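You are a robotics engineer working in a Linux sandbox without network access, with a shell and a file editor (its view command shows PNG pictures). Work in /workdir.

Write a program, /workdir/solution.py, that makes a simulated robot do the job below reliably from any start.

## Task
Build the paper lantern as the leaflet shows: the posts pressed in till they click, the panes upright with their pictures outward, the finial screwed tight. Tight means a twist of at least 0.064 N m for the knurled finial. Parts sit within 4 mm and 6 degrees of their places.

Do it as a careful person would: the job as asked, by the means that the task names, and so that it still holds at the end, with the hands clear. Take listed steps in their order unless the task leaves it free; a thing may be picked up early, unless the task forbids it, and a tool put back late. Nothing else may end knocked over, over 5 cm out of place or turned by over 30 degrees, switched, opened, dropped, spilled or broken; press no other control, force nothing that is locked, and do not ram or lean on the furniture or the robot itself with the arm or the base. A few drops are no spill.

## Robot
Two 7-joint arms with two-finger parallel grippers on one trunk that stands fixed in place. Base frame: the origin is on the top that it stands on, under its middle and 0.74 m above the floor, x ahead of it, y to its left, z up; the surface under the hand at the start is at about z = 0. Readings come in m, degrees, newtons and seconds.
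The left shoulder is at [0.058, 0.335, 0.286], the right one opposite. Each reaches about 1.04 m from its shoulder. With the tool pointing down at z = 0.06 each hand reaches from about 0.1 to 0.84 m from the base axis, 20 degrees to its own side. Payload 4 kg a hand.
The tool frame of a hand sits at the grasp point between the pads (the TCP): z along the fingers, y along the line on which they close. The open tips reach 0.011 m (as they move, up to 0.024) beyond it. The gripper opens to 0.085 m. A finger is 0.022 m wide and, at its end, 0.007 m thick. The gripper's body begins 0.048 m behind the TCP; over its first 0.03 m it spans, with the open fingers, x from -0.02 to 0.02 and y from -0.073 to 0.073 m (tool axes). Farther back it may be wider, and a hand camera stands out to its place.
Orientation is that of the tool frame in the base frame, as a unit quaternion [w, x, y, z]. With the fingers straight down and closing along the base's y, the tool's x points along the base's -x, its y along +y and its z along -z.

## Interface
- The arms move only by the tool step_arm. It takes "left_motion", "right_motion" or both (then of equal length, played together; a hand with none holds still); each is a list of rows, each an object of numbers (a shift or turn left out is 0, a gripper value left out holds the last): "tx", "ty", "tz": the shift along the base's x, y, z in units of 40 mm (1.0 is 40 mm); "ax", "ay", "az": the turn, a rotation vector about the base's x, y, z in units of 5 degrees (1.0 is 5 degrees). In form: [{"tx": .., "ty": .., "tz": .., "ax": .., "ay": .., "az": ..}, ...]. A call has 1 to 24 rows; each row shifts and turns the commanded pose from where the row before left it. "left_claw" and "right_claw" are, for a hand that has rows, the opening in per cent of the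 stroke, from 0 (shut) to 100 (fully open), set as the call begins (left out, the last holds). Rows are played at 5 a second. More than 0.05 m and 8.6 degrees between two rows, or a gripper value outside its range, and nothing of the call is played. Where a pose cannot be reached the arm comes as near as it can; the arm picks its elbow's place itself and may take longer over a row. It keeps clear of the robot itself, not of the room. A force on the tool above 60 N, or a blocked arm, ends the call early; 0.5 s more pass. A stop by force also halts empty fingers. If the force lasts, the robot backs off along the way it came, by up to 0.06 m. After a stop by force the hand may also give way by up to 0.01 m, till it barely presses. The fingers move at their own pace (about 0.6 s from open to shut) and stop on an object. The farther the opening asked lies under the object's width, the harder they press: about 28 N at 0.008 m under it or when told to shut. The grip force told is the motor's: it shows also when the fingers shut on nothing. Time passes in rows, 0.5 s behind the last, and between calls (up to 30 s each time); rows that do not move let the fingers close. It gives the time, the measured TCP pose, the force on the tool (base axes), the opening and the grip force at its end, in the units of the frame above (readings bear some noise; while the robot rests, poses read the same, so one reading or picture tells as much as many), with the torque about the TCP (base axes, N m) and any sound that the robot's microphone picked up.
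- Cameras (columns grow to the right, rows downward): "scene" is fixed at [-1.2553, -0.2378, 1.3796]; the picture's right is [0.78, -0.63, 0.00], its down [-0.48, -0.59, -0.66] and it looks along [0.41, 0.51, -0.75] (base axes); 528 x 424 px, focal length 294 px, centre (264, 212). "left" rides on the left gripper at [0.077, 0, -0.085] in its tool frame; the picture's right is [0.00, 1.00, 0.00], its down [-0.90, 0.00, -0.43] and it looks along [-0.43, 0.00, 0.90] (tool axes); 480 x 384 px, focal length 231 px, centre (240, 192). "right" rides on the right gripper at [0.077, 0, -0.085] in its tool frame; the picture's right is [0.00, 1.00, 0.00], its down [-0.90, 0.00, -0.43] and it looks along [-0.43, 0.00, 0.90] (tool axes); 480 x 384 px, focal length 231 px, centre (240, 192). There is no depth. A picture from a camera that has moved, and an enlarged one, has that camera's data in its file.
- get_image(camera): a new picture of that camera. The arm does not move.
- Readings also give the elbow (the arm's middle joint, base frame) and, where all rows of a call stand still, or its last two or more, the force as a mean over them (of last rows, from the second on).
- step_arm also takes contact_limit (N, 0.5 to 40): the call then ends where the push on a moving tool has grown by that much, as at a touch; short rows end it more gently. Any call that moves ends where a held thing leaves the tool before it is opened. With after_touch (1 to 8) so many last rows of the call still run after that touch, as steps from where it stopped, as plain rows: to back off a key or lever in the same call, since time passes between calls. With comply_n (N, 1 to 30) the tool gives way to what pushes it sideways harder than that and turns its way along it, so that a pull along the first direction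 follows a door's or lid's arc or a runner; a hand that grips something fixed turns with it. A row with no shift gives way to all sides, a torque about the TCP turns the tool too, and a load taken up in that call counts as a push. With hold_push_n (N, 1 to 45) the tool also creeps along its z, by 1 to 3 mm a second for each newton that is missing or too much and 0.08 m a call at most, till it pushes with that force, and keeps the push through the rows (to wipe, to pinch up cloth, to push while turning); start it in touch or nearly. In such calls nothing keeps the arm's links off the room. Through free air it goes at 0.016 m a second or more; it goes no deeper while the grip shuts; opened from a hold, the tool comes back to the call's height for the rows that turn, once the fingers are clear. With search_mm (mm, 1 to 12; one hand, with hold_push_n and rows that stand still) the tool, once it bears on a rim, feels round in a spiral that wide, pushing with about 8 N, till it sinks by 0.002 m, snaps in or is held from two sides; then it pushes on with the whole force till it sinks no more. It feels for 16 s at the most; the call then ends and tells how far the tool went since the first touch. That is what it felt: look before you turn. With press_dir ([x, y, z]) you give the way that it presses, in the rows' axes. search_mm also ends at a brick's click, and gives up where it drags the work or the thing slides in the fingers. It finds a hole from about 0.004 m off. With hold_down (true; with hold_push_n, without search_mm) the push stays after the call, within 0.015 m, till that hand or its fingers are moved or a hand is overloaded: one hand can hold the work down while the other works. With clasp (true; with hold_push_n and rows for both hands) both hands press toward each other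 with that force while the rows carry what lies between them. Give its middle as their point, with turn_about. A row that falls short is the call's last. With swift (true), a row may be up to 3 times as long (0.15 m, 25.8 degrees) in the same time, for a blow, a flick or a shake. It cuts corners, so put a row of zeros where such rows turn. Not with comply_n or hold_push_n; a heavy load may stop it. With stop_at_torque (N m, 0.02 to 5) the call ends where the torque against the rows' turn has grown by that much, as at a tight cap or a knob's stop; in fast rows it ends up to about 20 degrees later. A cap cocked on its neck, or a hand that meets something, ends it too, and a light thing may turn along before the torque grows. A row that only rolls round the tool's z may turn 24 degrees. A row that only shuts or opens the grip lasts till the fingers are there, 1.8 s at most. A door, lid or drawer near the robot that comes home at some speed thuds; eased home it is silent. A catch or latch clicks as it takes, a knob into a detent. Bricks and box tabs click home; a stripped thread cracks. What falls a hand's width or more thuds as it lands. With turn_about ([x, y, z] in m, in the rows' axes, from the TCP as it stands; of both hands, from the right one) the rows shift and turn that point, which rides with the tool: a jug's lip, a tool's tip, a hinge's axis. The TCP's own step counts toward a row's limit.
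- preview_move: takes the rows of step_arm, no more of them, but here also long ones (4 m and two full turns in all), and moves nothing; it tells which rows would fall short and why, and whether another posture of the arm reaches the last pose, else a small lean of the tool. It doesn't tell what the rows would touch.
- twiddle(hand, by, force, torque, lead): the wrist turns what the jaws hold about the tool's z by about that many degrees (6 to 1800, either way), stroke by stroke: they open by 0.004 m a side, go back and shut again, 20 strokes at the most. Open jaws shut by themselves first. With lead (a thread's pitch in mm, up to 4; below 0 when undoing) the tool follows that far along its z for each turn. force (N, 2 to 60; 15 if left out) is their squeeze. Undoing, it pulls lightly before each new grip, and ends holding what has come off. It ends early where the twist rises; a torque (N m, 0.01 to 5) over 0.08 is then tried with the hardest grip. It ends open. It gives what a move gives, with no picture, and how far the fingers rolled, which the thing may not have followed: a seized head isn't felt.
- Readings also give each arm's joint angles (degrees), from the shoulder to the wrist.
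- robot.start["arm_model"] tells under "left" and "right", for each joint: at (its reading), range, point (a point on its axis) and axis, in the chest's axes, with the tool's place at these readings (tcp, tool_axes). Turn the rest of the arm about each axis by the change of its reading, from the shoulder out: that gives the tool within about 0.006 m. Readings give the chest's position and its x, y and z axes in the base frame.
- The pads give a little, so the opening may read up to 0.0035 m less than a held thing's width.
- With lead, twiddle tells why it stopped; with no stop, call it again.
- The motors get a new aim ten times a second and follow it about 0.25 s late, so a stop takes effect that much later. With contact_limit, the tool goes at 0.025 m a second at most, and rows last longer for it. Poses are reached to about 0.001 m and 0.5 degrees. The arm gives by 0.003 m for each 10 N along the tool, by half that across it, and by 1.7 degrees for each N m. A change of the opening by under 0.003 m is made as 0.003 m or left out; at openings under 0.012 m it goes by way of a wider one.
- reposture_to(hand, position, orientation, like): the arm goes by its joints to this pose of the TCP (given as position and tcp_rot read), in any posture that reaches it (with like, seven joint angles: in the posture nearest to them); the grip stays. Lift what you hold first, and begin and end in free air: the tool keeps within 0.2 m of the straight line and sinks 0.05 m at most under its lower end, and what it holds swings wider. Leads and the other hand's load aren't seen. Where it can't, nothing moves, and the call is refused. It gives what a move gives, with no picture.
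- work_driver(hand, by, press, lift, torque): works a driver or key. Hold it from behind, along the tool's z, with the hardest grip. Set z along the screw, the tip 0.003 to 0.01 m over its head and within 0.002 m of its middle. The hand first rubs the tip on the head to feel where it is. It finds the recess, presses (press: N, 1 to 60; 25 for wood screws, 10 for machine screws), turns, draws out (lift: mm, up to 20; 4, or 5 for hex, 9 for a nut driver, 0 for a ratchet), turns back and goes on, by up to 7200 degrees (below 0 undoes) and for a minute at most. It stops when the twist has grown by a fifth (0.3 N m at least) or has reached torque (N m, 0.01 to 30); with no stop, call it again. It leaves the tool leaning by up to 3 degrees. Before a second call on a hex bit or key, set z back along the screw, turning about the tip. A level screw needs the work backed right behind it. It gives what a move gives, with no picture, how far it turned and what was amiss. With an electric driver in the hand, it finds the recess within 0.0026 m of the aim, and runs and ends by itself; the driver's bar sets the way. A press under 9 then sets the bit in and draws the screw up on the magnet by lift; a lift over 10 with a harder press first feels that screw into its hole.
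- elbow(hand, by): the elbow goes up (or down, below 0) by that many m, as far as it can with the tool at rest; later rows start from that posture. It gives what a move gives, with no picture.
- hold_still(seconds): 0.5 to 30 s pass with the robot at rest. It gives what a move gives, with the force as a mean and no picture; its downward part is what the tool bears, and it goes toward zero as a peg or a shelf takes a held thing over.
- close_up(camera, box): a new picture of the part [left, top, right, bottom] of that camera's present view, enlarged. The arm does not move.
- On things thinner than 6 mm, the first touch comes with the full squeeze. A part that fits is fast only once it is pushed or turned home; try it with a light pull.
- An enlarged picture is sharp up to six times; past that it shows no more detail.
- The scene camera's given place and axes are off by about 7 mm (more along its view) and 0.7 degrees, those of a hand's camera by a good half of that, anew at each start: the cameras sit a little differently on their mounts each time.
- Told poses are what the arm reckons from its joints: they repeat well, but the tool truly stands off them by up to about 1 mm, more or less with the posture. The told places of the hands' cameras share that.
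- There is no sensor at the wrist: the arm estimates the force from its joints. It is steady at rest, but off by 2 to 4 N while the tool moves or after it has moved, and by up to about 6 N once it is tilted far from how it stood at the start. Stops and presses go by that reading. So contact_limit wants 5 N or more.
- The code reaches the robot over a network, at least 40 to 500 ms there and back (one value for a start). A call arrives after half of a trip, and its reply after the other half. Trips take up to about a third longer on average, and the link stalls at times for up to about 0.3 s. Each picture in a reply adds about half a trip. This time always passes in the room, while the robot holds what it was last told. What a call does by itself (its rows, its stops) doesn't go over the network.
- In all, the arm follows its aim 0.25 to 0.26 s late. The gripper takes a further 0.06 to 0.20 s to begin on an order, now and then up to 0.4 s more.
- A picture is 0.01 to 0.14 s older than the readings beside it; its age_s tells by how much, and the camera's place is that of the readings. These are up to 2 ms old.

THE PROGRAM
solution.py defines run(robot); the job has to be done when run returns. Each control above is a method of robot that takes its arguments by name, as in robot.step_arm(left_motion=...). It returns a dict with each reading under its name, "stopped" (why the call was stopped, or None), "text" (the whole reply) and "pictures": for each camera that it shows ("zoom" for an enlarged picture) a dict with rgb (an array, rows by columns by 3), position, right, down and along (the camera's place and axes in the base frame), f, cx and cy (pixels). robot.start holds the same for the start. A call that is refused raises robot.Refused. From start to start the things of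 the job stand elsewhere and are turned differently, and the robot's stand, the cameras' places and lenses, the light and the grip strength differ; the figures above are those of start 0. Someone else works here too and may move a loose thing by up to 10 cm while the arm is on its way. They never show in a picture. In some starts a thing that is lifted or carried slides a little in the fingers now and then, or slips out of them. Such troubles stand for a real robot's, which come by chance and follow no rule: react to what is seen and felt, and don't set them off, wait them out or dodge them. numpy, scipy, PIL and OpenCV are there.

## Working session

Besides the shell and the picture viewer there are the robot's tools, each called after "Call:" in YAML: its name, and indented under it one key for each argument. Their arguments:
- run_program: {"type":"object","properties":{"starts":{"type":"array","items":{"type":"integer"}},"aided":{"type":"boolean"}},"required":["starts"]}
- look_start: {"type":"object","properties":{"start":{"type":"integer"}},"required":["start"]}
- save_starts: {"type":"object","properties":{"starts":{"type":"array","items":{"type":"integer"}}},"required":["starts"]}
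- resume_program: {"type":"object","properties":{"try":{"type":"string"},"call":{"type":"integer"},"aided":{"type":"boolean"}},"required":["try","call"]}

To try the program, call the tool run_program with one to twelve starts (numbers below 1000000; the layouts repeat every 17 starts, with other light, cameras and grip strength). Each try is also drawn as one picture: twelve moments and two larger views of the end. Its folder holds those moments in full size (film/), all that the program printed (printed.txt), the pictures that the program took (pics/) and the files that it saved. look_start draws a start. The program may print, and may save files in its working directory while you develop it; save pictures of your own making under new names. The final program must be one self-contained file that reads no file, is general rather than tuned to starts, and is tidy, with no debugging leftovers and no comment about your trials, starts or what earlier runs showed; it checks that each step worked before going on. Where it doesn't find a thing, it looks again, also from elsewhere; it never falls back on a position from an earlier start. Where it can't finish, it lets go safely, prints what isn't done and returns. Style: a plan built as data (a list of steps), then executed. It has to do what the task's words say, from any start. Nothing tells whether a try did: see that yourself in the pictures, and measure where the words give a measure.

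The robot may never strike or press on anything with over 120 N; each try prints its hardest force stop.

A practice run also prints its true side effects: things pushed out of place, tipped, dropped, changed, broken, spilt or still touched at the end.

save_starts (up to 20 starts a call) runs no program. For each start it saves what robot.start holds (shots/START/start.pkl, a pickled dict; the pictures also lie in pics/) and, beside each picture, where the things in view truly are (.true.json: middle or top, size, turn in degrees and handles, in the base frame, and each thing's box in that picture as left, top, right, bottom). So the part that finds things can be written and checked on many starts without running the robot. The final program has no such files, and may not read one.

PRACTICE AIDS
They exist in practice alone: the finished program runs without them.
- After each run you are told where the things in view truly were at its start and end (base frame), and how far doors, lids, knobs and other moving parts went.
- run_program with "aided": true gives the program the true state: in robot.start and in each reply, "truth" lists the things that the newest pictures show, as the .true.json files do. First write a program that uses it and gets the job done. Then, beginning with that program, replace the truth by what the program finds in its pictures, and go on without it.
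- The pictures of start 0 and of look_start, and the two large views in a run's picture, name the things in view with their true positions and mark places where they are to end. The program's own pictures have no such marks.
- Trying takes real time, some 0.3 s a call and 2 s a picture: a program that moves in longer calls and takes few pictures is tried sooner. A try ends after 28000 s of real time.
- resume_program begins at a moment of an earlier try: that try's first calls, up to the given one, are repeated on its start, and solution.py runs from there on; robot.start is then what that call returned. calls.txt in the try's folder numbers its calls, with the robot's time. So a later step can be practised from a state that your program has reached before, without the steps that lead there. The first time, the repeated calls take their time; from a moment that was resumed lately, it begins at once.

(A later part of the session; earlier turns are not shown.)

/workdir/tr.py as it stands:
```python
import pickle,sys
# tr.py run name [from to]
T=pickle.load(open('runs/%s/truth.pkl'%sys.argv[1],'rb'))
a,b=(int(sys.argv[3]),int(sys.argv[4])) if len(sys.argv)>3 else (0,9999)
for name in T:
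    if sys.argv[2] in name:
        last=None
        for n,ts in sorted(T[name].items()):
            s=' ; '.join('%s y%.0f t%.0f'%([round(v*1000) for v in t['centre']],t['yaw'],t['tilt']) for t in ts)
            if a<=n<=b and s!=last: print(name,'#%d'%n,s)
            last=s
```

```bash
cd /workdir && cat devtail.py build.sh ed.py lg.sh lc.sh; ls; ls my; nproc
```

```text
# ================= development logging (not part of the final program)
import pickle as _pk, os as _os, time as _time, traceback as _tb
_LOG=open('log.txt','w'); _J=[None]; _N=[0]; _TR={}
def _p(*a): print(*a,file=_LOG,flush=True)
def _ps(T): return '(%.1f %.1f %.1f|y%.1f t%.1f)'%(*(T[:3,3]*1000),azimuth(T[:3,0]),angle_between(T[:3,2],UP))
def _t(): return 't%.0f'%_J[0].rig.reply['time'] if _J[0] else ''
class _Proxy:
    def __init__(s,r): s._r=r; s.start=r.start; s.Refused=r.Refused; s.n=0
    def __getattr__(s,k):
        f=getattr(s._r,k)
        def g(**a):
            s.n+=1
            r=f(**a)
            for t in r.get('truth') or []: _TR.setdefault(t['name'],{})[s.n]=_TR.get(t['name'],{}).get(s.n,[])+[t]
            if k=='preview_move':
                if 'fall short' in r['text']: _p('      #%d preview:'%s.n,r['text'].replace('\n',' ').replace(' (1 is at the shoulder)','').replace('hand would fall short','')[:110])
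            elif k not in('get_image','close_up'):
                h='left' if 'left_motion' in a or a.get('hand')=='left' else 'right'
                extra=' | '.join(l for l in r['text'].split('\n') if not l.startswith(('left','right','chest','truth','time')))
                opt={k_:(round(v,1) if isinstance(v,float) else v) for k_,v in a.items() if 'motion' not in k_ and k_!='press_dir'}
                _p('      #%d t%.1f %s %s n%d %s P%s F%s w%.1f J%s %s'%(s.n,r['time'],k[:4],h[0],len(a.get(h+'_motion',[])),opt or '',np.round(np.array(r[h+'_position'])*1000,1).tolist(),r[h+'_wrist_force'],r[h+'_grip_width']*1000,','.join('%.0f'%v for v in r[h+'_joint angles']),extra[:420]))
            return r
        return g
def _draw(view,things,others):
    im=view.rgb[...,::-1].astype(np.uint8).copy()
    for t in things:
        o=Outline(view,t,[u for u in dict.fromkeys([*things,*others]) if u is not t],3*MM)
        if o.count:
            for p,w in zip(o.pixels,o.match(.4*MM)[1]):
                x,y=np.rint(p).astype(int); im[y:y+2,x:x+2]=(0,255,0) if w>.2 else (255,0,255)
    return cv2.rotate(im,cv2.ROTATE_180)
def _plain(f): return None if f is None else f.world
_fit=fit
def fit(views,things,unknowns,others=(),reach=6*MM,slack=.8*MM):
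    _N[0]+=1; t0=_time.process_time()
    _os.makedirs('fits',exist_ok=True)
    sup=_fit(views,things,unknowns,others,reach,slack)
    _p('   fit%03d %s'%(_N[0],_t()),' '.join('%s %.2f %s'%(t.name,sup[t],_ps(t.world) if i==0 else '') for i,t in enumerate(things)),'|',' '.join('%s%s'%(getattr(u.frame,'name',type(u.frame).__name__)[:5],(u.value*u.spread).round(1).tolist()) for u in unknowns if u.spread.max()>.45).replace(', ',',').replace('-0.0','0').replace('0.0','0'),'cpu%.1f'%(_time.process_time()-t0))
    try: cv2.imwrite('fits/%03d.jpg'%_N[0],np.hstack([_draw(v,things,others) for v in views[:4]]),[1,92])
    except Exception as e: _p('draw failed',e)
    return sup
_search=search
def search(views,thing,rest,centre,radius,others):
    r=_search(views,thing,rest,centre,radius,others); _p('   search',thing.name,_ps(r[0]),'%.2f'%r[1]); return r
_carry=carry_out
def carry_out(job,name,action,*a):
    _J[0]=job; _p('STEP',name,_t(),'call',job.rig.robot.n)
    st={}
    for i,t in enumerate([job.base,job.leaflet,job.post_rack,job.pane_rack,*job.parts]):
        st[i]=(t.pose,None if t.carrier is None else t.carrier.name)
    _pk.dump(dict(things=st,hands=[(h.lens.pose,h.table_tint,h.mount) for h in job.rig.hands],start={k:v for k,v in job.rig.robot.start.items() if k=='arm_model'},call=job.rig.robot.n),open('state_%02d.pkl'%([s[0] for s in _PLAN]+['letting go']).index(name),'wb'))
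    return _carry(job,name,action,*a)
_PLAN=list(PLAN)
_cg=Job.grasp_plans
def _choose(self,part,places,*a):
    for r in _cg(self,part,places,*a):
        _p('   grasp',part.name,r[0].name,'pick',_ps(part.world@r[1]),'strain %.2f'%r[0].strain(part.world@r[1]),'place',_ps(r[2]@r[1]),'strain %.2f'%r[0].strain(r[2]@r[1])); yield r
Job.grasp_plans=_choose
_hi=Hand.home_in
def _home(self,goal,point,tol):
    m0=apply(goal,point)-apply(self.pose,point); _hi(self,goal,point,tol)
    _p('   home_in',(m0*1000).round(1),'->',((apply(goal,point)-apply(self.pose,point))*1000).round(1),'ang %.2f'%gap(goal,self.pose)[1])
Hand.home_in=_home
_ch=Terrain.chart
def _chart(self,views,things):
    _ch(self,views,things)
    im=np.dstack([self.bare*160,self.clutter*200+self.bare*90,np.minimum(self.height*800,255)]).astype(np.uint8)
    for t in things+_J[0].rig.stand: im[t.distance(self.grid+.012*UP)<0]=255
    cv2.imwrite('terrain.png',cv2.resize(im.transpose(1,0,2)[::-1,::-1],None,fx=2,fy=2,interpolation=0))
Terrain.chart=_chart
_ti=Trouble.__init__
def _tinit(self,*a): Exception.__init__(self,*a); _p('   TROUBLE',_t(),*a)
Trouble.__init__=_tinit
_run=run
def run(robot):
    try: _run(_Proxy(robot))
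    finally:
        _p('END',_t()); _pk.dump(_TR,open('truth.pkl','wb'))
#!/bin/bash
# build.sh [final]
cd /workdir
if [ "$1" = final ]; then cat src/*.py > solution.py; else cat src/*.py devtail.py $@ > solution.py; fi
python3 -c "import ast;ast.parse(open('solution.py').read())" && (python3 -m pyflakes solution.py 2>/dev/null | head); wc -l solution.py
def sub(f,a,b,n=1):
    s=open(f).read(); assert s.count(a)>=1,(f,a)
    if n==1: assert s.count(a)==1,(f,a,s.count(a))
    open(f,'w').write(s.replace(a,b))
H,S,V,A,W,J=['src/%s.py'%n for n in('00_head','10_shapes','20_sight','30_hand','40_scene','50_job')]
#!/bin/bash
# lg.sh run_start [from-pattern] [lines] : log without call lines
f=runs/$1/log.txt
if [ -n "$2" ]; then awk -v p="$2" 'index($0,p){f=1} f' $f; else cat $f; fi | grep -v '^      #' | cut -c1-${W:-170} | head -${3:-60}
#!/bin/bash
f=runs/$1/log.txt
awk -v p="$2" 'index($0,p){f=1} f' $f | cut -c1-${W:-190} | head -${3:-40}
build.sh
cstat.py
dat.py
devtail.py
dv.py
ed.py
lc.sh
lg.sh
lib0.py
log.txt
mm.py
mont.py
my
o_cal.py
o_lay.py
o_map.py
o_sur.py
pics
runs
shots
solution.py
src
start0
t_survey.py
tab.py
tr.py
1.txt
2.txt
S.pkl
a.png
m0.png
m1.png
m2.png
src_016
x_fin.py
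2
```

Call:
run_program:
  starts: [136,137,138,140,142,147,149,151]
  aided: true

```text
start 136: the program ran to its end; ended at 986 s after 501 calls; force stops 0; side effects: none; picture: runs/017_start136/film.png
truly, at the start (base frame, m): battery tea light middle [0.337, 0.007, 0.019], turned 74.0 degrees; star pane middle [0.427, 0.345, 0.058], turned -157.0 degrees; tree pane middle [0.291, 0.368, 0.058], turned -157.0 degrees; moon pane middle [0.398, 0.413, 0.058], turned -157.0 degrees; house pane middle [0.323, 0.294, 0.058], turned -157.0 degrees; lantern roof middle [0.211, -0.069, 0.029], turned -117.0 degrees; grooved post middle [0.075, 0.158, 0.069], turned -120.0 degrees; grooved post middle [0.127, 0.128, 0.069], turned -120.0 degrees; grooved post middle [0.045, 0.106, 0.069], turned -120.0 degrees; grooved post middle [0.097, 0.076, 0.069], turned -120.0 degrees; knurled finial middle [0.209, -0.229, 0.012], turned 171.0 degrees; leaflet middle [0.483, -0.087, 0.133], turned -135.0 degrees; lantern base middle [0.283, 0.141, 0.013], turned -135.0 degrees; pane rack middle [0.359, 0.356, 0.011], turned -157.0 degrees; post rack middle [0.086, 0.117, 0.011], turned -120.0 degrees; folded pink t-shirt middle [0.689, 0.209, 0.031], turned 46.0 degrees
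truly, at the end (base frame, m): battery tea light middle [0.282, 0.141, 0.039], turned 33.0 degrees; star pane middle [0.252, 0.174, 0.078], turned 45.0 degrees; tree pane middle [0.251, 0.11, 0.078], turned -45.0 degrees; moon pane middle [0.315, 0.173, 0.078], turned 135.0 degrees; house pane middle [0.314, 0.11, 0.078], turned 45.0 degrees; lantern roof middle [0.282, 0.142, 0.153], turned -135.0 degrees; grooved post middle [0.283, 0.205, 0.073], turned -135.0 degrees; grooved post middle [0.219, 0.142, 0.073], turned -135.0 degrees; grooved post middle [0.283, 0.078, 0.073], turned -134.0 degrees; grooved post middle [0.347, 0.142, 0.073], turned -134.0 degrees; knurled finial middle [0.282, 0.142, 0.188], turned -149.0 degrees
The lantern is built.

start 137: the program ran to its end; ended at 574 s after 333 calls; force stops 0; side effects: none; picture: runs/017_start137/film.png
truly, at the start (base frame, m): battery tea light middle [0.242, -0.278, 0.019], turned 176.0 degrees; star pane middle [0.268, 0.406, 0.058], turned -90.0 degrees; tree pane middle [0.194, 0.29, 0.058], turned -90.0 degrees; moon pane middle [0.194, 0.406, 0.058], turned -90.0 degrees; house pane middle [0.274, 0.29, 0.058], turned -90.0 degrees; lantern roof middle [0.378, -0.084, 0.029], turned -174.0 degrees; grooved post middle [0.211, -0.047, 0.069], turned -126.0 degrees; grooved post middle [0.259, -0.082, 0.069], turned -126.0 degrees; grooved post middle [0.176, -0.096, 0.069], turned -126.0 degrees; grooved post middle [0.224, -0.131, 0.069], turned -126.0 degrees; knurled finial middle [0.437, 0.181, 0.012], turned 46.0 degrees; folded pink t-shirt middle [0.539, 0.435, 0.031], turned 91.0 degrees; folded pink t-shirt middle [0.54, 0.443, 0.01], turned 89.0 degrees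; pane rack middle [0.231, 0.348, 0.011], turned -90.0 degrees; leaflet middle [0.604, 0.08, 0.133], turned -90.0 degrees; lantern base middle [0.3, 0.1, 0.013], turned -90.0 degrees
truly, at the end (base frame, m): battery tea light middle [0.242, -0.278, 0.019], turned 176.0 degrees; star pane middle [0.268, 0.406, 0.058], turned -90.0 degrees; tree pane middle [0.194, 0.29, 0.058], turned -90.0 degrees; moon pane middle [0.194, 0.406, 0.058], turned -90.0 degrees; house pane middle [0.274, 0.29, 0.058], turned -90.0 degrees; lantern roof middle [0.378, -0.084, 0.029], turned -174.0 degrees; grooved post middle [0.211, -0.047, 0.069], turned -126.0 degrees; grooved post middle [0.259, -0.082, 0.069], turned -126.0 degrees; grooved post middle [0.176, -0.096, 0.069], turned -126.0 degrees; grooved post middle [0.224, -0.131, 0.069], turned -126.0 degrees; knurled finial middle [0.437, 0.181, 0.012], turned 46.0 degrees; teal pen cap middle [0.501, -0.574, 0.036], turned 90.0 degrees; leaflet middle [0.296, -0.785, 0.133], turned 90.0 degrees; folded pink t-shirt middle [0.539, 0.435, 0.031], turned 91.0 degrees; peg board middle [0.53, -0.6, 0.012], turned 90.0 degrees; brass ring middle [0.56, -0.574, 0.016], turned 90.0 degrees
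finding the posts: the post rack is nowhere to be seen
finding the posts: the post rack is nowhere to be seen
finding the posts: the post rack is nowhere to be seen
finding the posts: the post rack is nowhere to be seen
Not done: finding the posts; standing the finial up; pressing in post 1; pressing in post 2; pressing in post 3; pressing in post 4; setting in the tea light; finding the panes; sliding in the house pane; sliding in the moon pane; sliding in the tree pane; sliding in the star pane; putting on the roof; putting on the finial; screwing the finial tight; standing clear

start 138: the program ran to its end; ended at 380 s after 253 calls; force stops 0; side effects: none; picture: runs/017_start138/film.png
truly, at the start (base frame, m): battery tea light middle [0.421, -0.313, 0.019], turned 31.0 degrees; star pane middle [0.301, 0.34, 0.058], turned -75.0 degrees; tree pane middle [0.26, 0.208, 0.058], turned -75.0 degrees; moon pane middle [0.23, 0.32, 0.058], turned -75.0 degrees; house pane middle [0.337, 0.229, 0.058], turned -75.0 degrees; lantern roof middle [0.405, -0.2, 0.029], turned -90.0 degrees; grooved post middle [0.196, -0.26, 0.069], turned -67.0 degrees; grooved post middle [0.251, -0.236, 0.069], turned -67.0 degrees; knurled finial middle [0.43, 0.017, 0.012], turned 55.0 degrees; leaflet middle [0.604, -0.02, 0.133], turned -90.0 degrees; folded pink t-shirt middle [0.539, 0.335, 0.031], turned 91.0 degrees; folded pink t-shirt middle [0.54, 0.344, 0.01], turned 89.0 degrees; teal pen cap middle [0.501, -0.674, 0.036], turned 90.0 degrees; lantern base middle [0.3, 0.0, 0.013], turned -90.0 degrees; brass ring middle [0.56, -0.674, 0.016], turned 90.0 degrees; post rack middle [0.236, -0.275, 0.011], turned -67.0 degrees
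truly, at the end (base frame, m): battery tea light middle [0.421, -0.313, 0.019], turned 31.0 degrees; star pane middle [0.301, 0.34, 0.058], turned -75.0 degrees; tree pane middle [0.26, 0.208, 0.058], turned -75.0 degrees; moon pane middle [0.23, 0.32, 0.058], turned -75.0 degrees; house pane middle [0.337, 0.229, 0.058], turned -75.0 degrees; lantern roof middle [0.405, -0.2, 0.029], turned -90.0 degrees; grooved post middle [0.196, -0.26, 0.069], turned -67.0 degrees; grooved post middle [0.251, -0.236, 0.069], turned -67.0 degrees; grooved post middle [0.22, -0.315, 0.069], turned -67.0 degrees; grooved post middle [0.275, -0.291, 0.069], turned -67.0 degrees; knurled finial middle [0.503, -0.482, 0.012], turned 0.0 degrees; teal pen cap middle [0.501, -0.674, 0.036], turned 90.0 degrees; pink t-shirt middle [0.528, 0.684, 0.03], its own corners (two of the hem, then the upper outer ends) [[0.563, 0.672, 0.002], [0.554, 0.614, 0.002], [0.573, 0.651, 0.023], [0.494, 0.683, 0.002]], the middle of its top edge [0.496, 0.62, 0.002], 21% lying open
standing the finial up: the fingers do not get around the finial
standing the finial up: the fingers do not get around the finial
standing the finial up: the fingers do not get around the finial
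standing the finial up: the fingers do not get around the finial
Not done: standing the finial up; pressing in post 1; pressing in post 2; pressing in post 3; pressing in post 4; setting in the tea light; finding the panes; sliding in the house pane; sliding in the moon pane; sliding in the tree pane; sliding in the star pane; putting on the roof; putting on the finial; screwing the finial tight; standing clear

start 140: the program ran to its end; ended at 960 s after 624 calls; force stops 0; side effects: lantern roof is still touched; lantern finial is still touched; picture: runs/017_start140/film.png
truly, at the start (base frame, m): battery tea light middle [0.424, -0.031, 0.019], turned 100.0 degrees; star pane middle [0.246, 0.296, 0.058], turned -85.0 degrees; tree pane middle [0.182, 0.174, 0.058], turned -85.0 degrees; moon pane middle [0.172, 0.289, 0.058], turned -85.0 degrees; house pane middle [0.262, 0.181, 0.058], turned -85.0 degrees; lantern roof middle [0.414, -0.256, 0.029], turned -87.0 degrees; grooved post middle [0.239, -0.281, 0.069], turned -83.0 degrees; grooved post middle [0.299, -0.274, 0.069], turned -83.0 degrees; grooved post middle [0.246, -0.34, 0.069], turned -83.0 degrees; grooved post middle [0.306, -0.333, 0.069], turned -83.0 degrees; leaflet middle [0.604, -0.02, 0.133], turned -90.0 degrees; lantern base middle [0.3, 0.0, 0.013], turned -90.0 degrees; folded pink t-shirt middle [0.539, 0.335, 0.031], turned 91.0 degrees; folded pink t-shirt middle [0.54, 0.344, 0.01], turned 89.0 degrees; pane rack middle [0.214, 0.235, 0.011], turned -85.0 degrees; post rack middle [0.272, -0.307, 0.011], turned -83.0 degrees
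truly, at the end (base frame, m): battery tea light middle [0.301, 0.0, 0.039], turned 101.0 degrees; star pane middle [0.255, 0.0, 0.078], turned -89.0 degrees; tree pane middle [0.302, -0.044, 0.078], turned 1.0 degrees; moon pane middle [0.299, 0.045, 0.078], turned -179.0 degrees; house pane middle [0.344, 0.001, 0.078], turned 91.0 degrees; lantern roof middle [0.517, -0.388, 0.028], turned -1.0 degrees; grooved post middle [0.344, 0.046, 0.073], turned -89.0 degrees; grooved post middle [0.254, 0.044, 0.073], turned -89.0 degrees; grooved post middle [0.256, -0.046, 0.073], turned -89.0 degrees; grooved post middle [0.346, -0.044, 0.073], turned -89.0 degrees; knurled finial middle [0.52, -0.394, 0.072], turned -45.0 degrees; post rack middle [0.272, -0.307, 0.011], turned -83.0 degrees; teal pen cap middle [0.501, -0.674, 0.036], turned 90.0 degrees; peg board middle [0.53, -0.7, 0.012], turned 90.0 degrees; leaflet middle [0.604, -0.02, 0.133], turned -90.0 degrees; pink t-shirt middle [0.528, 0.684, 0.03], its own corners (two of the hem, then the upper outer ends) [[0.563, 0.672, 0.002], [0.554, 0.614, 0.002], [0.573, 0.651, 0.023], [0.494, 0.683, 0.002]], the middle of its top edge [0.496, 0.62, 0.002], 21% lying open
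pressing in post 4: the post has left the fingers
setting in the tea light: the tea light and its place are not seen clearly
putting on the finial: the finial rests on the rim of its seat
putting on the finial: the base is nowhere to be seen
putting on the finial: the base is nowhere to be seen
putting on the finial: the base is nowhere to be seen
letting go: the right hand did not arrive: out of reach
letting go: the right hand did not arrive: out of reach
letting go: the right hand did not arrive: out of reach
letting go: the right hand did not arrive: out of reach
Not done: putting on the finial; screwing the finial tight; standing clear

start 142: the program ran to its end; ended at 1320 s after 701 calls; force stops 0; side effects: none; picture: runs/017_start142/film.png
truly, at the start (base frame, m): battery tea light middle [0.181, -0.292, 0.019], turned 179.0 degrees; star pane middle [0.287, 0.358, 0.058], turned -98.0 degrees; tree pane middle [0.198, 0.253, 0.058], turned -98.0 degrees; moon pane middle [0.214, 0.368, 0.058], turned -98.0 degrees; house pane middle [0.277, 0.243, 0.058], turned -98.0 degrees; lantern roof middle [0.35, -0.175, 0.029], turned -80.0 degrees; grooved post middle [0.059, -0.129, 0.069], turned -73.0 degrees; grooved post middle [0.117, -0.111, 0.069], turned -73.0 degrees; grooved post middle [0.077, -0.186, 0.069], turned -73.0 degrees; grooved post middle [0.134, -0.168, 0.069], turned -73.0 degrees; knurled finial middle [0.366, 0.077, 0.012], turned -53.0 degrees; leaflet middle [0.554, 0.03, 0.133], turned -90.0 degrees; folded pink t-shirt middle [0.489, 0.385, 0.031], turned 91.0 degrees; pane rack middle [0.243, 0.306, 0.011], turned -98.0 degrees; folded pink t-shirt middle [0.49, 0.394, 0.01], turned 89.0 degrees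; lantern base middle [0.25, 0.05, 0.013], turned -90.0 degrees
truly, at the end (base frame, m): battery tea light middle [0.113, -0.254, 0.019], turned 176.0 degrees; star pane middle [0.287, 0.358, 0.058], turned -98.0 degrees; tree pane middle [0.198, 0.253, 0.058], turned -98.0 degrees; moon pane middle [0.214, 0.368, 0.058], turned -98.0 degrees; house pane middle [0.277, 0.243, 0.058], turned -98.0 degrees; lantern roof middle [0.35, -0.175, 0.029], turned -80.0 degrees; grooved post middle [0.205, 0.095, 0.073], turned -89.0 degrees; grooved post middle [0.295, 0.095, 0.073], turned -90.0 degrees; grooved post middle [0.205, 0.005, 0.073], turned 0.0 degrees; grooved post middle [0.295, 0.005, 0.073], turned -90.0 degrees; knurled finial middle [0.442, -0.44, 0.016], turned 91.0 degrees; teal pen cap middle [0.451, -0.624, 0.036], turned 90.0 degrees; brass ring middle [0.51, -0.624, 0.016], turned 90.0 degrees; peg board middle [0.48, -0.65, 0.012], turned 90.0 degrees; pink t-shirt middle [0.478, 0.734, 0.03], its own corners (two of the hem, then the upper outer ends) [[0.513, 0.722, 0.002], [0.504, 0.664, 0.002], [0.522, 0.701, 0.023], [0.444, 0.733, 0.002]], the middle of its top edge [0.446, 0.67, 0.002], 21% lying open; leaflet middle [0.247, -0.835, 0.133], turned 90.0 degrees
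setting in the tea light: the fingers do not get around the tea light
setting in the tea light: the fingers do not get around the tea light
setting in the tea light: the fingers do not get around the tea light
setting in the tea light: the fingers do not get around the tea light
Not done: setting in the tea light; finding the panes; sliding in the house pane; sliding in the moon pane; sliding in the tree pane; sliding in the star pane; putting on the roof; putting on the finial; screwing the finial tight; standing clear

start 147: the program ran to its end; ended at 922 s after 488 calls; force stops 0; side effects: none; picture: runs/017_start147/film.png
truly, at the start (base frame, m): battery tea light middle [0.195, 0.117, 0.019], turned -164.0 degrees; star pane middle [0.27, 0.354, 0.058], turned -67.0 degrees; moon pane middle [0.202, 0.326, 0.058], turned -67.0 degrees; house pane middle [0.321, 0.25, 0.058], turned -67.0 degrees; lantern roof middle [0.411, -0.245, 0.029], turned -162.0 degrees; grooved post middle [0.162, -0.122, 0.069], turned -78.0 degrees; grooved post middle [0.221, -0.11, 0.069], turned -78.0 degrees; grooved post middle [0.175, -0.181, 0.069], turned -78.0 degrees; grooved post middle [0.234, -0.168, 0.069], turned -78.0 degrees; knurled finial middle [0.436, 0.02, 0.012], turned -177.0 degrees; folded pink t-shirt middle [0.539, 0.335, 0.031], turned 91.0 degrees; leaflet middle [0.604, -0.02, 0.133], turned -90.0 degrees; folded pink t-shirt middle [0.54, 0.343, 0.01], turned 89.0 degrees; pane rack middle [0.259, 0.287, 0.011], turned -67.0 degrees; lantern base middle [0.3, 0.0, 0.013], turned -90.0 degrees; post rack middle [0.198, -0.145, 0.011], turned -78.0 degrees
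truly, at the end (base frame, m): battery tea light middle [0.301, -0.001, 0.039], turned -168.0 degrees; star pane middle [0.255, 0.0, 0.078], turned -90.0 degrees; tree pane middle [0.301, -0.045, 0.078], turned 0.0 degrees; moon pane middle [0.3, 0.046, 0.078], turned 180.0 degrees; house pane middle [0.345, -0.001, 0.078], turned 90.0 degrees; lantern roof middle [0.301, 0.001, 0.153], turned 180.0 degrees; grooved post middle [0.255, -0.045, 0.073], turned -90.0 degrees; grooved post middle [0.345, -0.045, 0.073], turned -90.0 degrees; grooved post middle [0.255, 0.045, 0.073], turned -90.0 degrees; grooved post middle [0.345, 0.045, 0.073], turned -91.0 degrees; knurled finial middle [0.503, -0.44, 0.016], turned 35.0 degrees; teal pen cap middle [0.501, -0.674, 0.036], turned 90.0 degrees; pink t-shirt middle [0.529, 0.683, 0.03], its own corners (two of the hem, then the upper outer ends) [[0.564, 0.672, 0.002], [0.554, 0.614, 0.002], [0.573, 0.651, 0.023], [0.494, 0.683, 0.002]], the middle of its top edge [0.496, 0.62, 0.002], 21% lying open
putting on the finial: the finial rests on the rim of its seat
putting on the finial: the finial rests on the rim of its seat
putting on the finial: the finial rests on the rim of its seat
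putting on the finial: the finial rests on the rim of its seat
Not done: putting on the finial; screwing the finial tight; standing clear

start 149: the program ran to its end; ended at 383 s after 261 calls; force stops 0; side effects: none; picture: runs/017_start149/film.png
truly, at the start (base frame, m): battery tea light middle [0.37, 0.046, 0.019], turned -123.0 degrees; star pane middle [0.259, 0.411, 0.058], turned -107.0 degrees; tree pane middle [0.154, 0.321, 0.058], turned -107.0 degrees; moon pane middle [0.187, 0.432, 0.058], turned -107.0 degrees; house pane middle [0.231, 0.298, 0.058], turned -107.0 degrees; lantern roof middle [0.334, -0.174, 0.029], turned -88.0 degrees; grooved post middle [0.157, -0.019, 0.069], turned -118.0 degrees; grooved post middle [0.21, -0.047, 0.069], turned -118.0 degrees; grooved post middle [0.129, -0.072, 0.069], turned -118.0 degrees; grooved post middle [0.182, -0.1, 0.069], turned -118.0 degrees; knurled finial middle [0.379, 0.119, 0.012], turned -10.0 degrees; leaflet middle [0.554, 0.08, 0.133], turned -90.0 degrees; lantern base middle [0.25, 0.1, 0.013], turned -90.0 degrees; folded pink t-shirt middle [0.489, 0.435, 0.031], turned 91.0 degrees; folded pink t-shirt middle [0.49, 0.443, 0.01], turned 89.0 degrees; post rack middle [0.169, -0.06, 0.011], turned -118.0 degrees
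truly, at the end (base frame, m): battery tea light middle [0.37, 0.046, 0.019], turned -123.0 degrees; star pane middle [0.259, 0.411, 0.058], turned -107.0 degrees; tree pane middle [0.154, 0.321, 0.058], turned -107.0 degrees; moon pane middle [0.187, 0.432, 0.058], turned -107.0 degrees; house pane middle [0.231, 0.298, 0.058], turned -107.0 degrees; lantern roof middle [0.334, -0.174, 0.029], turned -88.0 degrees; grooved post middle [0.157, -0.019, 0.069], turned -118.0 degrees; grooved post middle [0.21, -0.047, 0.069], turned -118.0 degrees; grooved post middle [0.129, -0.072, 0.069], turned -118.0 degrees; grooved post middle [0.182, -0.1, 0.069], turned -118.0 degrees; knurled finial middle [0.517, -0.41, 0.012], turned -149.0 degrees; teal pen cap middle [0.451, -0.574, 0.036], turned 90.0 degrees; leaflet middle [0.246, -0.785, 0.133], turned 90.0 degrees; folded pink t-shirt middle [0.489, 0.435, 0.031], turned 91.0 degrees; brass ring middle [0.51, -0.574, 0.016], turned 90.0 degrees; peg board middle [0.48, -0.6, 0.012], turned 90.0 degrees
standing the finial up: the fingers do not get around the finial
standing the finial up: the fingers do not get around the finial
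standing the finial up: the fingers do not get around the finial
standing the finial up: the fingers do not get around the finial
Not done: standing the finial up; pressing in post 1; pressing in post 2; pressing in post 3; pressing in post 4; setting in the tea light; finding the panes; sliding in the house pane; sliding in the moon pane; sliding in the tree pane; sliding in the star pane; putting on the roof; putting on the finial; screwing the finial tight; standing clear

start 151: the program ran to its end; ended at 1013 s after 622 calls; force stops 0; side effects: none; picture: runs/017_start151/film.png
truly, at the start (base frame, m): battery tea light middle [0.39, -0.076, 0.019], turned 7.0 degrees; star pane middle [0.244, 0.033, 0.058], turned -122.0 degrees; tree pane middle [0.119, -0.025, 0.058], turned -122.0 degrees; moon pane middle [0.181, 0.073, 0.058], turned -122.0 degrees; house pane middle [0.187, -0.068, 0.058], turned -122.0 degrees; lantern roof middle [0.43, -0.446, 0.029], turned -89.0 degrees; grooved post middle [0.258, -0.369, 0.069], turned -110.0 degrees; grooved post middle [0.314, -0.39, 0.069], turned -110.0 degrees; grooved post middle [0.237, -0.425, 0.069], turned -110.0 degrees; grooved post middle [0.293, -0.446, 0.069], turned -110.0 degrees; leaflet middle [0.604, -0.22, 0.133], turned -90.0 degrees; folded pink t-shirt middle [0.539, 0.135, 0.031], turned 91.0 degrees; folded pink t-shirt middle [0.54, 0.143, 0.01], turned 89.0 degrees; teal pen cap middle [0.501, -0.874, 0.036], turned 90.0 degrees; post rack middle [0.275, -0.408, 0.011], turned -110.0 degrees; brass ring middle [0.56, -0.874, 0.016], turned 90.0 degrees
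truly, at the end (base frame, m): battery tea light middle [0.3, -0.201, 0.039], turned 7.0 degrees; star pane middle [0.256, -0.201, 0.078], turned 90.0 degrees; tree pane middle [0.301, -0.245, 0.078], turned 0.0 degrees; moon pane middle [0.3, -0.155, 0.078], turned 180.0 degrees; house pane middle [0.345, -0.199, 0.078], turned 90.0 degrees; lantern roof middle [0.39, 0.316, 0.029], turned -146.0 degrees; grooved post middle [0.255, -0.245, 0.073], turned -90.0 degrees; grooved post middle [0.345, -0.245, 0.073], turned -90.0 degrees; grooved post middle [0.345, -0.155, 0.073], turned -90.0 degrees; grooved post middle [0.255, -0.155, 0.073], turned -89.0 degrees; knurled finial middle [0.39, 0.316, 0.07], turned -135.0 degrees; pink t-shirt middle [0.529, 0.483, 0.03], its own corners (two of the hem, then the upper outer ends) [[0.564, 0.472, 0.002], [0.554, 0.414, 0.002], [0.573, 0.451, 0.023], [0.494, 0.483, 0.002]], the middle of its top edge [0.496, 0.42, 0.002], 21% lying open
putting on the finial: the finial rests on the rim of its seat
putting on the finial: the base is nowhere to be seen
putting on the finial: the base is nowhere to be seen
putting on the finial: the base is nowhere to be seen
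Not done: putting on the finial; screwing the finial tight; standing clear
```

```bash
cd /workdir; W=200 ./lg.sh 017_start137 'STEP finding the parts' 14; echo ...; W=200 ./lg.sh 017_start137 'STEP finding the posts' 30
```

```text
STEP finding the parts t0 call 0
   fit001 t40 leaflet 0.68 (607.4 79.3 0.0|y1.0 t0.0) | leafl[7.4,-10.7,0,0,0,1.0] cpu0.1
   search base (304.2 97.6 0.0|y3.9 t0.0) 0.11
   search roof (35.3 466.0 0.0|y7.8 t0.0) -0.00
   search pane rack (233.1 345.5 0.0|y0.0 t0.0) 0.50
   search post rack (-101.1 397.8 0.0|y0.0 t0.0) 0.09
   search tea light (244.0 -274.0 0.0|y0.0 t0.0) 0.33
   search finial (436.0 176.0 0.0|y0.0 t0.0) 0.21
   search finial (428.1 169.4 11.9|y51.7 t90.0) 0.39
STEP calibrating the left camera t40 call 22
   search base (300.0 93.3 0.0|y3.9 t0.0) 0.73
   fit002 t66 base 0.88 (301.9 98.7 -4.4|y0.4 t0.0) | base[1.9,5.4,-4.4,0,0,-3.5] cpu0.0
   fit003 t66 base 0.88 (301.9 98.6 -4.4|y0.4 t0.2) | base[0,-0.1,-0.1,-0.2,0,0] cpu0.0
   search base (295.8 97.6 0.0|y0.0 t0.0) 0.80
...
STEP finding the posts t101 call 50
   fit020 t124 post rack 0.07 (-101.1 394.0 -0.0|y2.9 t0.0) | post [0.1,-3.8,0,0,0,2.9] cpu0.0
   search post rack (9.2 450.8 0.0|y11.7 t0.0) -0.00
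   search post rack (-107.8 394.4 0.0|y0.0 t0.0) 0.09
   fit021 t174 post rack 0.23 (-120.3 392.9 0.0|y0.4 t0.0) | post [-12.5,-1.6,0,0,0,0.4] cpu0.0
   search post rack (737.9 377.7 0.0|y78.1 t0.0) 0.02
   search post rack (216.4 407.8 0.0|y0.0 t0.0) 0.03
   search post rack (-94.4 384.4 0.0|y70.3 t0.0) 0.14
   fit022 t236 post rack 0.09 (-99.0 382.1 0.0|y71.8 t0.0) | post [-4.6,-2.4,0,0,0,1.5] cpu0.0
   search post rack (-54.3 457.9 0.0|y58.6 t0.0) 0.03
   TROUBLE t236 the post rack is nowhere to be seen
   fit023 t247 post rack 0.03 (-99.7 392.3 -0.0|y1.4 t0.0) | post [1.4,-1.7,0,0,0,-1.5] cpu0.0
   search post rack (7.3 452.5 0.0|y7.8 t0.0) -0.00
   search post rack (-107.8 397.8 0.0|y0.0 t0.0) 0.07
   search post rack (213.1 287.5 0.0|y85.9 t0.0) 0.05
   search post rack (-91.1 387.8 0.0|y62.5 t0.0) 0.13
   fit024 t340 post rack 0.05 (-91.4 385.6 0.0|y65.4 t0.0) | post [-0.3,-2.1,0,0,0,2.9] cpu0.0
   search post rack (744.6 371.0 0.0|y0.0 t0.0) 0.04
   TROUBLE t340 the post rack is nowhere to be seen
   fit025 t350 post rack 0.07 (-101.3 391.3 -0.0|y3.2 t0.0) | post [-1.6,-1.0,0,0,0,1.8] cpu0.0
   search post rack (9.0 451.4 0.0|y11.7 t0.0) -0.00
   search post rack (-107.8 397.8 0.0|y0.0 t0.0) 0.07
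   search post rack (219.8 404.5 0.0|y0.0 t0.0) 0.06
   search post rack (-91.1 387.8 0.0|y66.4 t0.0) 0.14
   fit026 t445 post rack 0.07 (-94.0 383.3 0.0|y64.8 t0.0) | post [-3.0,-4.4,0,0,0,-1.6] cpu0.0
   search post rack (741.2 374.4 0.0|y0.0 t0.0) 0.05
   TROUBLE t445 the post rack is nowhere to be seen
   fit027 t455 post rack 0.07 (-103.3 389.8 -0.0|y3.1 t0.0) | post [-2.0,-1.5,0,0,0,-0.1] cpu0.0
   search post rack (7.0 453.3 0.0|y7.8 t0.0) -0.00
   search post rack (-107.8 394.4 0.0|y0.0 t0.0) 0.09
```

```bash
cd /workdir && W=200 ./lg.sh 017_start138 'STEP standing' 45
```

```text
STEP standing the finial up t97 call 56
   search finial (424.0 12.0 0.0|y0.0 t0.0) 0.64
   fit022 t110 finial 0.54 (427.0 12.0 -0.3|y0.0 t0.0) | finia[3.0,0,-0.3,0,0,0] cpu0.1
   search finial (422.1 2.1 11.9|y60.3 t90.0) 0.84
   fit023 t110 finial 0.69 (421.4 4.5 12.0|y55.8 t90.0) | finia[0.4,1.8,0.1,0,0,-4.5] cpu0.1
   TROUBLE t110 no hand can take the finial where it is
   grasp finial right pick (425.9 11.2 30.2|y55.8 t180.0) strain 0.00 place (500.0 -488.0 30.1|y90.0 t180.0) strain 0.00
   fit024 t123 finial 0.74 (421.1 4.4 12.0|y56.5 t90.0) | finia[-0.4,0,0,0,0,0.7] cpu0.0
   home_in [-0.6 -0.1  0.9] -> [-0.6 -0.1  0.9] ang 0.34
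   fit025 t127 finial 0.90 (420.6 3.6 11.9|y54.4 t90.0) | finia[-0.1,-1.2,-0.1,0,0,-2.1] cpu0.0
   search finial (502.0 -486.0 0.0|y0.0 t0.0) 0.68
   fit026 t147 finial 0.46 (502.9 -490.7 0.1|y0.0 t0.0) | finia[0.9,-4.7,0.1,0,0,0] cpu0.1
   search finial (502.9 -496.0 11.9|y86.2 t90.0) 0.86
   fit027 t147 finial 0.82 (503.1 -496.7 12.0|y90.9 t90.0) | finia[-1.2,-0.7,0.1,0,0,4.6] cpu0.1
   grasp finial right pick (502.6 -469.5 26.3|y90.9 t135.0) strain 0.00 place (440.0 155.7 27.3|y90.0 t135.0) strain 0.57
   fit028 t154 finial 0.82 (502.6 -499.5 11.7|y88.0 t90.0) | finia[0.3,-2.7,-0.3,0,0,-2.8] cpu0.0
   home_in [-0.1  0.4 -0.5] -> [-0.1  0.4 -0.5] ang 0.30
   fit029 t158 finial 0.93 (503.1 -503.7 11.8|y93.1 t90.0) | finia[-0.9,-4.2,0.1,0,0,5.0] cpu0.0
   grasp finial right pick (501.6 -476.5 26.1|y93.1 t135.0) strain 0.00 place (440.0 155.7 27.3|y90.0 t135.0) strain 0.57
   fit030 t163 finial 0.84 (503.0 -499.6 11.5|y89.4 t90.0) | finia[1.0,4.1,-0.3,0,0,-3.7] cpu0.0
   home_in [ 0.3  0.5 -0.2] -> [ 0.3  0.5 -0.2] ang 0.19
   fit031 t167 finial 0.94 (503.1 -504.0 11.8|y93.4 t90.0) | finia[-1.0,-4.5,0.3,0,0,4.0] cpu0.0
   grasp finial right pick (501.5 -476.8 26.1|y93.4 t135.0) strain 0.00 place (440.0 155.7 27.3|y90.0 t135.0) strain 0.57
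   fit032 t172 finial 0.84 (503.2 -499.5 11.5|y90.1 t90.0) | finia[1.0,4.5,-0.3,0,0,-3.3] cpu0.0
   home_in [-0.1  0.2 -0.4] -> [-0.1  0.2 -0.4] ang 0.35
   fit033 t176 finial 0.93 (503.4 -504.1 11.8|y93.8 t90.0) | finia[-0.8,-4.6,0.3,0,0,3.7] cpu0.0
   grasp finial right pick (501.6 -476.9 26.1|y93.8 t135.0) strain 0.00 place (440.0 155.7 27.3|y90.0 t135.0) strain 0.57
   fit034 t180 finial 0.86 (503.0 -499.8 11.5|y88.3 t90.0) | finia[1.1,4.3,-0.3,0,0,-5.5] cpu0.0
   home_in [ 0.3  0.2 -0.2] -> [ 0.3  0.2 -0.2] ang 0.20
   fit035 t185 finial 0.93 (502.8 -504.2 11.7|y92.1 t90.0) | finia[-1.2,-4.4,0.2,0,0,3.7] cpu0.0
   grasp finial right pick (501.8 -477.0 26.0|y92.1 t135.0) strain 0.00 place (440.0 155.7 27.3|y90.0 t135.0) strain 0.57
   fit036 t190 finial 0.89 (502.8 -500.1 11.3|y88.2 t90.0) | finia[1.1,4.2,-0.4,0,0,-3.9] cpu0.0
   home_in [-0.4  0.  -0.2] -> [-0.4  0.  -0.2] ang 0.28
   fit037 t194 finial 0.93 (502.8 -504.2 11.8|y93.2 t90.0) | finia[-1.4,-4.1,0.4,0,0,5.0] cpu0.0
   TROUBLE t196 the fingers do not get around the finial
   search finial (499.9 -486.2 0.0|y0.0 t0.0) 0.55
   fit038 t204 finial 0.37 (503.1 -487.1 -0.1|y0.0 t0.0) | finia[3.1,-0.9,-0.1,0,0,0] cpu0.1
   search finial (502.9 -496.2 11.9|y86.2 t90.0) 0.79
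   fit039 t204 finial 0.76 (503.2 -496.4 12.2|y90.6 t90.0) | finia[-0.9,-0.3,0.3,0,0,4.4] cpu0.1
   grasp finial right pick (502.9 -469.2 26.5|y90.6 t135.0) strain 0.00 place (440.0 155.7 27.3|y90.0 t135.0) strain 0.57
   fit040 t212 finial 0.84 (502.8 -499.3 11.9|y88.4 t90.0) | finia[0.3,-2.9,-0.3,0,0,-2.1] cpu0.0
   home_in [-0.2 -0.3  0. ] -> [-0.2 -0.3  0. ] ang 0.38
   fit041 t216 finial 0.94 (503.1 -503.7 11.8|y93.1 t90.0) | finia[-1.0,-4.4,-0.1,0,0,4.7] cpu0.0
   grasp finial right pick (501.7 -476.5 26.0|y93.1 t135.0) strain 0.00 place (440.0 155.7 27.3|y90.0 t135.0) strain 0.57
   fit042 t220 finial 0.86 (503.0 -500.3 11.5|y89.3 t90.0) | finia[0.9,3.5,-0.3,0,0,-3.8] cpu0.0
```

```bash
cd /workdir && python3 -c "
import cv2,numpy as np
r='runs/017_start138/fits/'
ims=[cv2.imread(r+'%03d.jpg'%i) for i in (30,31,24,25)]
cv2.imwrite('my/a.png',np.vstack([np.hstack(ims[:2]),np.hstack(ims[2:])]))
r='runs/017_start137/fits/'
im=cv2.imread(r+'001.jpg'); w=im.shape[1]//2
cv2.imwrite('my/b.png',np.vstack([im[:,:w],im[:,w:]]))
"; python3 tr.py 017_start138 finial | head -20; grep -n 'Frame\[' runs/017_start138/log.txt | cut -c1-260
```

```text
knurled finial #1 [430, 17, 12] y55 t90
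knurled finial #73 [430, 17, 12] y-17 t90
knurled finial #74 [430, 17, 41] y-17 t90
knurled finial #75 [430, 16, 41] y-17 t90
knurled finial #76 [501, -482, 53] y-7 t90
knurled finial #77 [501, -482, 12] y3 t90
knurled finial #78 [503, -482, 12] y0 t90
36:   fit010 t52 base 0.92 (300.2 0.6 0.0|y0.2 t0.0) | base[1.3,-0.9,0,0,0,-0.3] Frame[-1.8,0.7,2.3,0,0.4,0.3] cpu0.2
57:   fit019 t82 base 0.93 (300.7 0.6 0.0|y0.3 t0.0) | base[0,0,0,0,0,0] Frame[0.2,0.1,-0.1,0,0,0] cpu0.2
```

View /workdir/my/a.png

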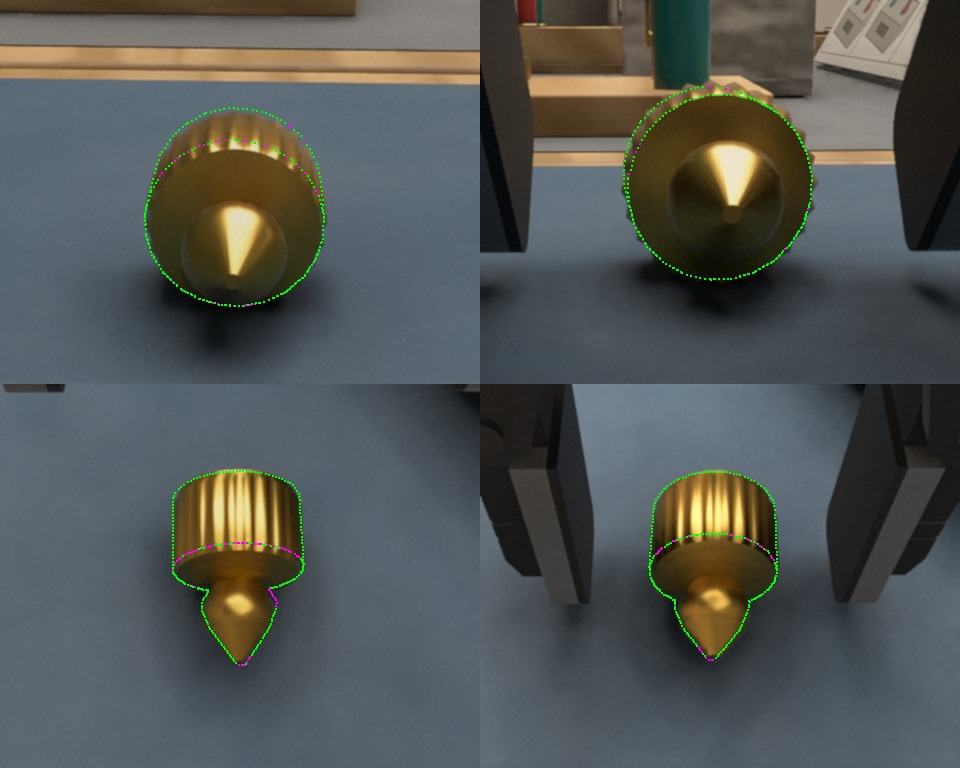

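View /workdir/my/b.png

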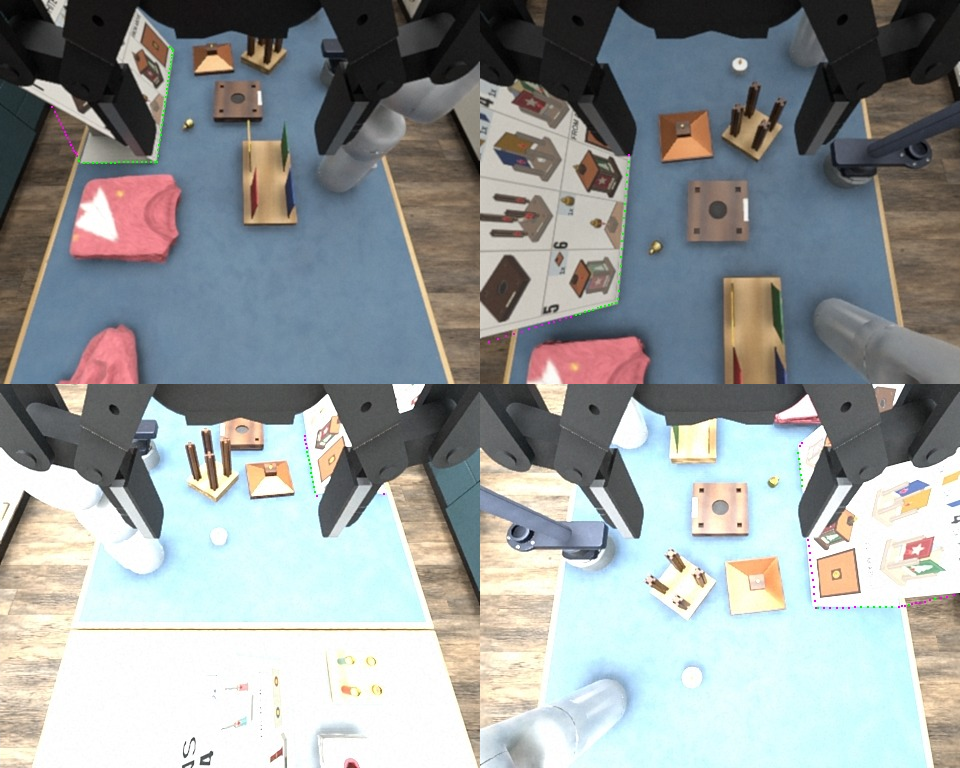

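```bash
cd /workdir && W=190 ./lg.sh 017_start142 'STEP setting in the tea' 24; python3 tr.py 017_start142 'tea light' | head; echo; W=190 ./lg.sh 017_start147 'STEP putting on the finial' 30
```

```text
STEP setting in the tea light t324 call 199
   grasp tea light left pick (186.0 -290.0 31.0|y-0.0 t180.0) strain 0.00 place (250.1 51.1 51.3|y0.5 t179.7) strain 0.50
   fit044 t331 tea light 0.60 (181.7 -291.3 -0.0|y0.0 t0.0) | tea l[-4.3,-1.3,0,0,0,0] cpu0.0
   home_in [ 0.3 -0.1 -0.5] -> [ 0.3 -0.1 -0.5] ang 0.28
   fit045 t335 tea light 0.00 (182.6 -291.5 -0.0|y0.0 t0.0) | tea l[0.9,-0.3,0,0,0,0] cpu0.0
   search tea light (111.7 -253.3 0.0|y0.0 t0.0) 0.49
   search tea light (110.6 -251.0 18.8|y-25.9 t90.0) 0.43
   search tea light (109.7 -257.3 0.0|y0.0 t0.0) 0.51
   fit046 t361 tea light 0.50 (114.9 -252.6 -0.1|y0.0 t0.0) | tea l[5.1,4.7,-0.1,0,0,0] cpu0.0
   search tea light (126.9 -247.1 18.8|y-154.4 t90.0) 0.51
   fit047 t361 tea light 0.39 (128.0 -241.9 18.7|y-141.0 t90.0) | tea l[3.5,1.4,-0.1,0,0,13.4] cpu0.0
   TROUBLE t361 no hand can take the tea light where it is
   grasp tea light left pick (118.7 -250.4 30.3|y30.0 t165.0) strain 0.00 place (373.8 222.2 30.4|y30.0 t165.0) strain 0.00
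   fit048 t367 tea light 0.51 (114.8 -251.9 -0.2|y0.0 t0.0) | tea l[-0.1,0.7,-0.2,0,0,0] cpu0.0
   home_in [-0.5 -0.4  0.7] -> [-0.5 -0.4  0.7] ang 0.31
   fit049 t371 tea light 0.40 (114.0 -252.7 -0.5|y0.0 t0.0) | tea l[-0.7,-0.8,-0.3,0,0,0] cpu0.0
   search tea light (114.8 -253.9 0.0|y0.0 t0.0) 0.60
   search tea light (109.3 -257.3 18.8|y45.0 t90.0) 0.47
   search tea light (110.8 -253.9 0.0|y0.0 t0.0) 0.50
   fit050 t408 tea light 0.54 (114.4 -252.9 -0.4|y0.0 t0.0) | tea l[3.6,1.0,-0.4,0,0,0] cpu0.1
   search tea light (126.9 -245.8 18.8|y-148.0 t90.0) 0.52
   fit051 t408 tea light 0.27 (128.7 -247.5 18.4|y-162.9 t90.0) | tea l[-0.2,2.8,-0.5,0,0,-14.9] cpu0.1
   grasp tea light left pick (118.2 -250.7 30.1|y30.0 t165.0) strain 0.00 place (373.8 222.2 30.4|y30.0 t165.0) strain 0.00
   fit052 t412 tea light 0.52 (114.4 -252.0 -0.5|y0.0 t0.0) | tea l[0,0.8,-0.1,0,0,0] cpu0.0
battery tea light #1 [181, -292, 19] y179 t0
battery tea light #205 [122, -259, 19] y177 t0
battery tea light #206 [113, -254, 19] y176 t0

STEP putting on the finial t779 call 399
   grasp finial right pick (401.3 -510.6 26.0|y-0.0 t180.0) strain 0.46 place (301.3 0.5 205.6|y0.0 t179.7) strain 0.00
   fit078 t790 finial 0.00 (400.8 -510.6 -0.1|y0.0 t0.0) | finia[-0.6,0,0,0,0,0] cpu0.1
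   search finial (479.3 -554.6 0.0|y0.0 t0.0) 0.78
   search finial (486.8 -549.4 11.9|y-135.9 t90.0) 0.69
   search finial (477.3 -556.6 0.0|y0.0 t0.0) 0.69
   fit079 t811 finial 0.70 (478.3 -556.3 0.2|y0.0 t0.0) | finia[0.9,0.3,0.2,0,0,0] cpu0.1
   search finial (487.2 -563.3 11.9|y137.9 t90.0) 0.65
   fit080 t811 finial 0.41 (484.8 -559.6 11.8|y142.9 t90.0) | finia[-3.3,2.7,-0.1,0,0,5.0] cpu0.1
   grasp finial right pick (478.3 -556.3 26.4|y60.0 t180.0) strain 0.00 place (301.3 0.5 205.6|y60.0 t179.7) strain 0.00
   fit081 t816 finial 0.62 (478.7 -555.9 0.2|y0.0 t0.0) | finia[0.5,0.4,-0.1,0,0,0] cpu0.0
   home_in [-0.2 -0.9 -0.1] -> [-0.3  0.2  0.1] ang 0.16
   fit082 t824 finial 0.81 (477.9 -557.6 0.0|y0.0 t0.0) | finia[-0.9,-1.7,-0.2,0,0,0] cpu0.0
   fit083 t834 roof 0.92 (300.8 1.2 125.4|y0.2 t0.3) | base[-0.2,0.6,0,0,0,0.2] cpu0.0
   fit084 t842 finial 0.83 (303.7 1.6 199.5|y-0.1 t4.1) roof 0.89  | base[0.1,-0.1,0.2,-0.2,0,-0.1] View[-0.8,-1.8,0.8,-0.1,0,0] finia[-0.9,1.0,-1.9,-0.2,4.1,0] cpu0.2
   fit085 t845 finial 0.83 (301.6 0.4 196.7|y0.1 t1.9) roof 0.91  | base[-0.1,0,-0.2,-0.2,0,-0.1] View[-0.7,-1.5,0.6,-0.1,0.1,0] finia[-1.6,-0.3,0.9,0.5,-1.6,0] cpu0.2
   home_in [1.4 0.8 0. ] -> [ 0.3  0.4 -0.2] ang 0.16
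   TROUBLE t854 the finial rests on the rim of its seat
   fit086 t856 roof 0.91 (300.9 1.1 125.4|y0.3 t0.4) | base[0.2,0.1,0,0,0,0.2] cpu0.0
   fit087 t860 finial 0.88 (302.4 2.0 198.0|y0.1 t1.5) roof 0.91  | base[0,-0.1,0,-0.1,0,-0.1] View[-0.5,-1.5,0.6,-0.1,0.1,0] finia[-0.3,0,-0.3,0.3,1.8,0] cpu0.2
   home_in [ 1.2 -0.   0.5] -> [ 0.2 -0.1 -0.4] ang 0.10
   TROUBLE t868 the finial rests on the rim of its seat
   fit088 t870 roof 0.90 (300.9 1.0 125.4|y0.2 t0.5) | base[0,0.1,0,0,0,0] cpu0.0
   fit089 t874 finial 0.82 (301.9 0.7 197.1|y0.1 t3.8) roof 0.91  | base[-0.1,0,0.1,-0.1,0,-0.1] View[-0.6,-1.5,0.8,-0.1,0.1,0] finia[0.3,0.2,0.4,0,-3.1,0] cpu0.2
   fit090 t878 finial 0.85 (302.3 2.0 197.8|y0.2 t1.8) roof 0.90  | base[-0.1,-0.1,-0.1,-0.1,0,0] View[-0.7,-1.6,0.6,-0.1,0.1,0] finia[0,-0.2,-0.5,0.1,2.2,0] cpu0.2
   home_in [0.9 0.2 0.3] -> [-0.4 -0.1  0.2] ang 0.32
   TROUBLE t887 the finial rests on the rim of its seat
   fit091 t889 roof 0.94 (300.9 1.0 125.4|y0.2 t0.6) | base[0.2,0.1,0,0,0,0.1] cpu0.0
   fit092 t892 finial 0.89 (301.7 1.4 196.0|y0.2 t0.9) roof 0.92  | base[-0.1,-0.2,-0.4,-0.1,0,-0.1] View[-0.7,-1.5,0.3,-0.1,0.1,0] finia[-0.3,0,0.6,0.1,-0.3,0] cpu0.2
   home_in [ 0.2  0.5 -0. ] -> [ 0.2  0.5 -0. ] ang 0.25
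```

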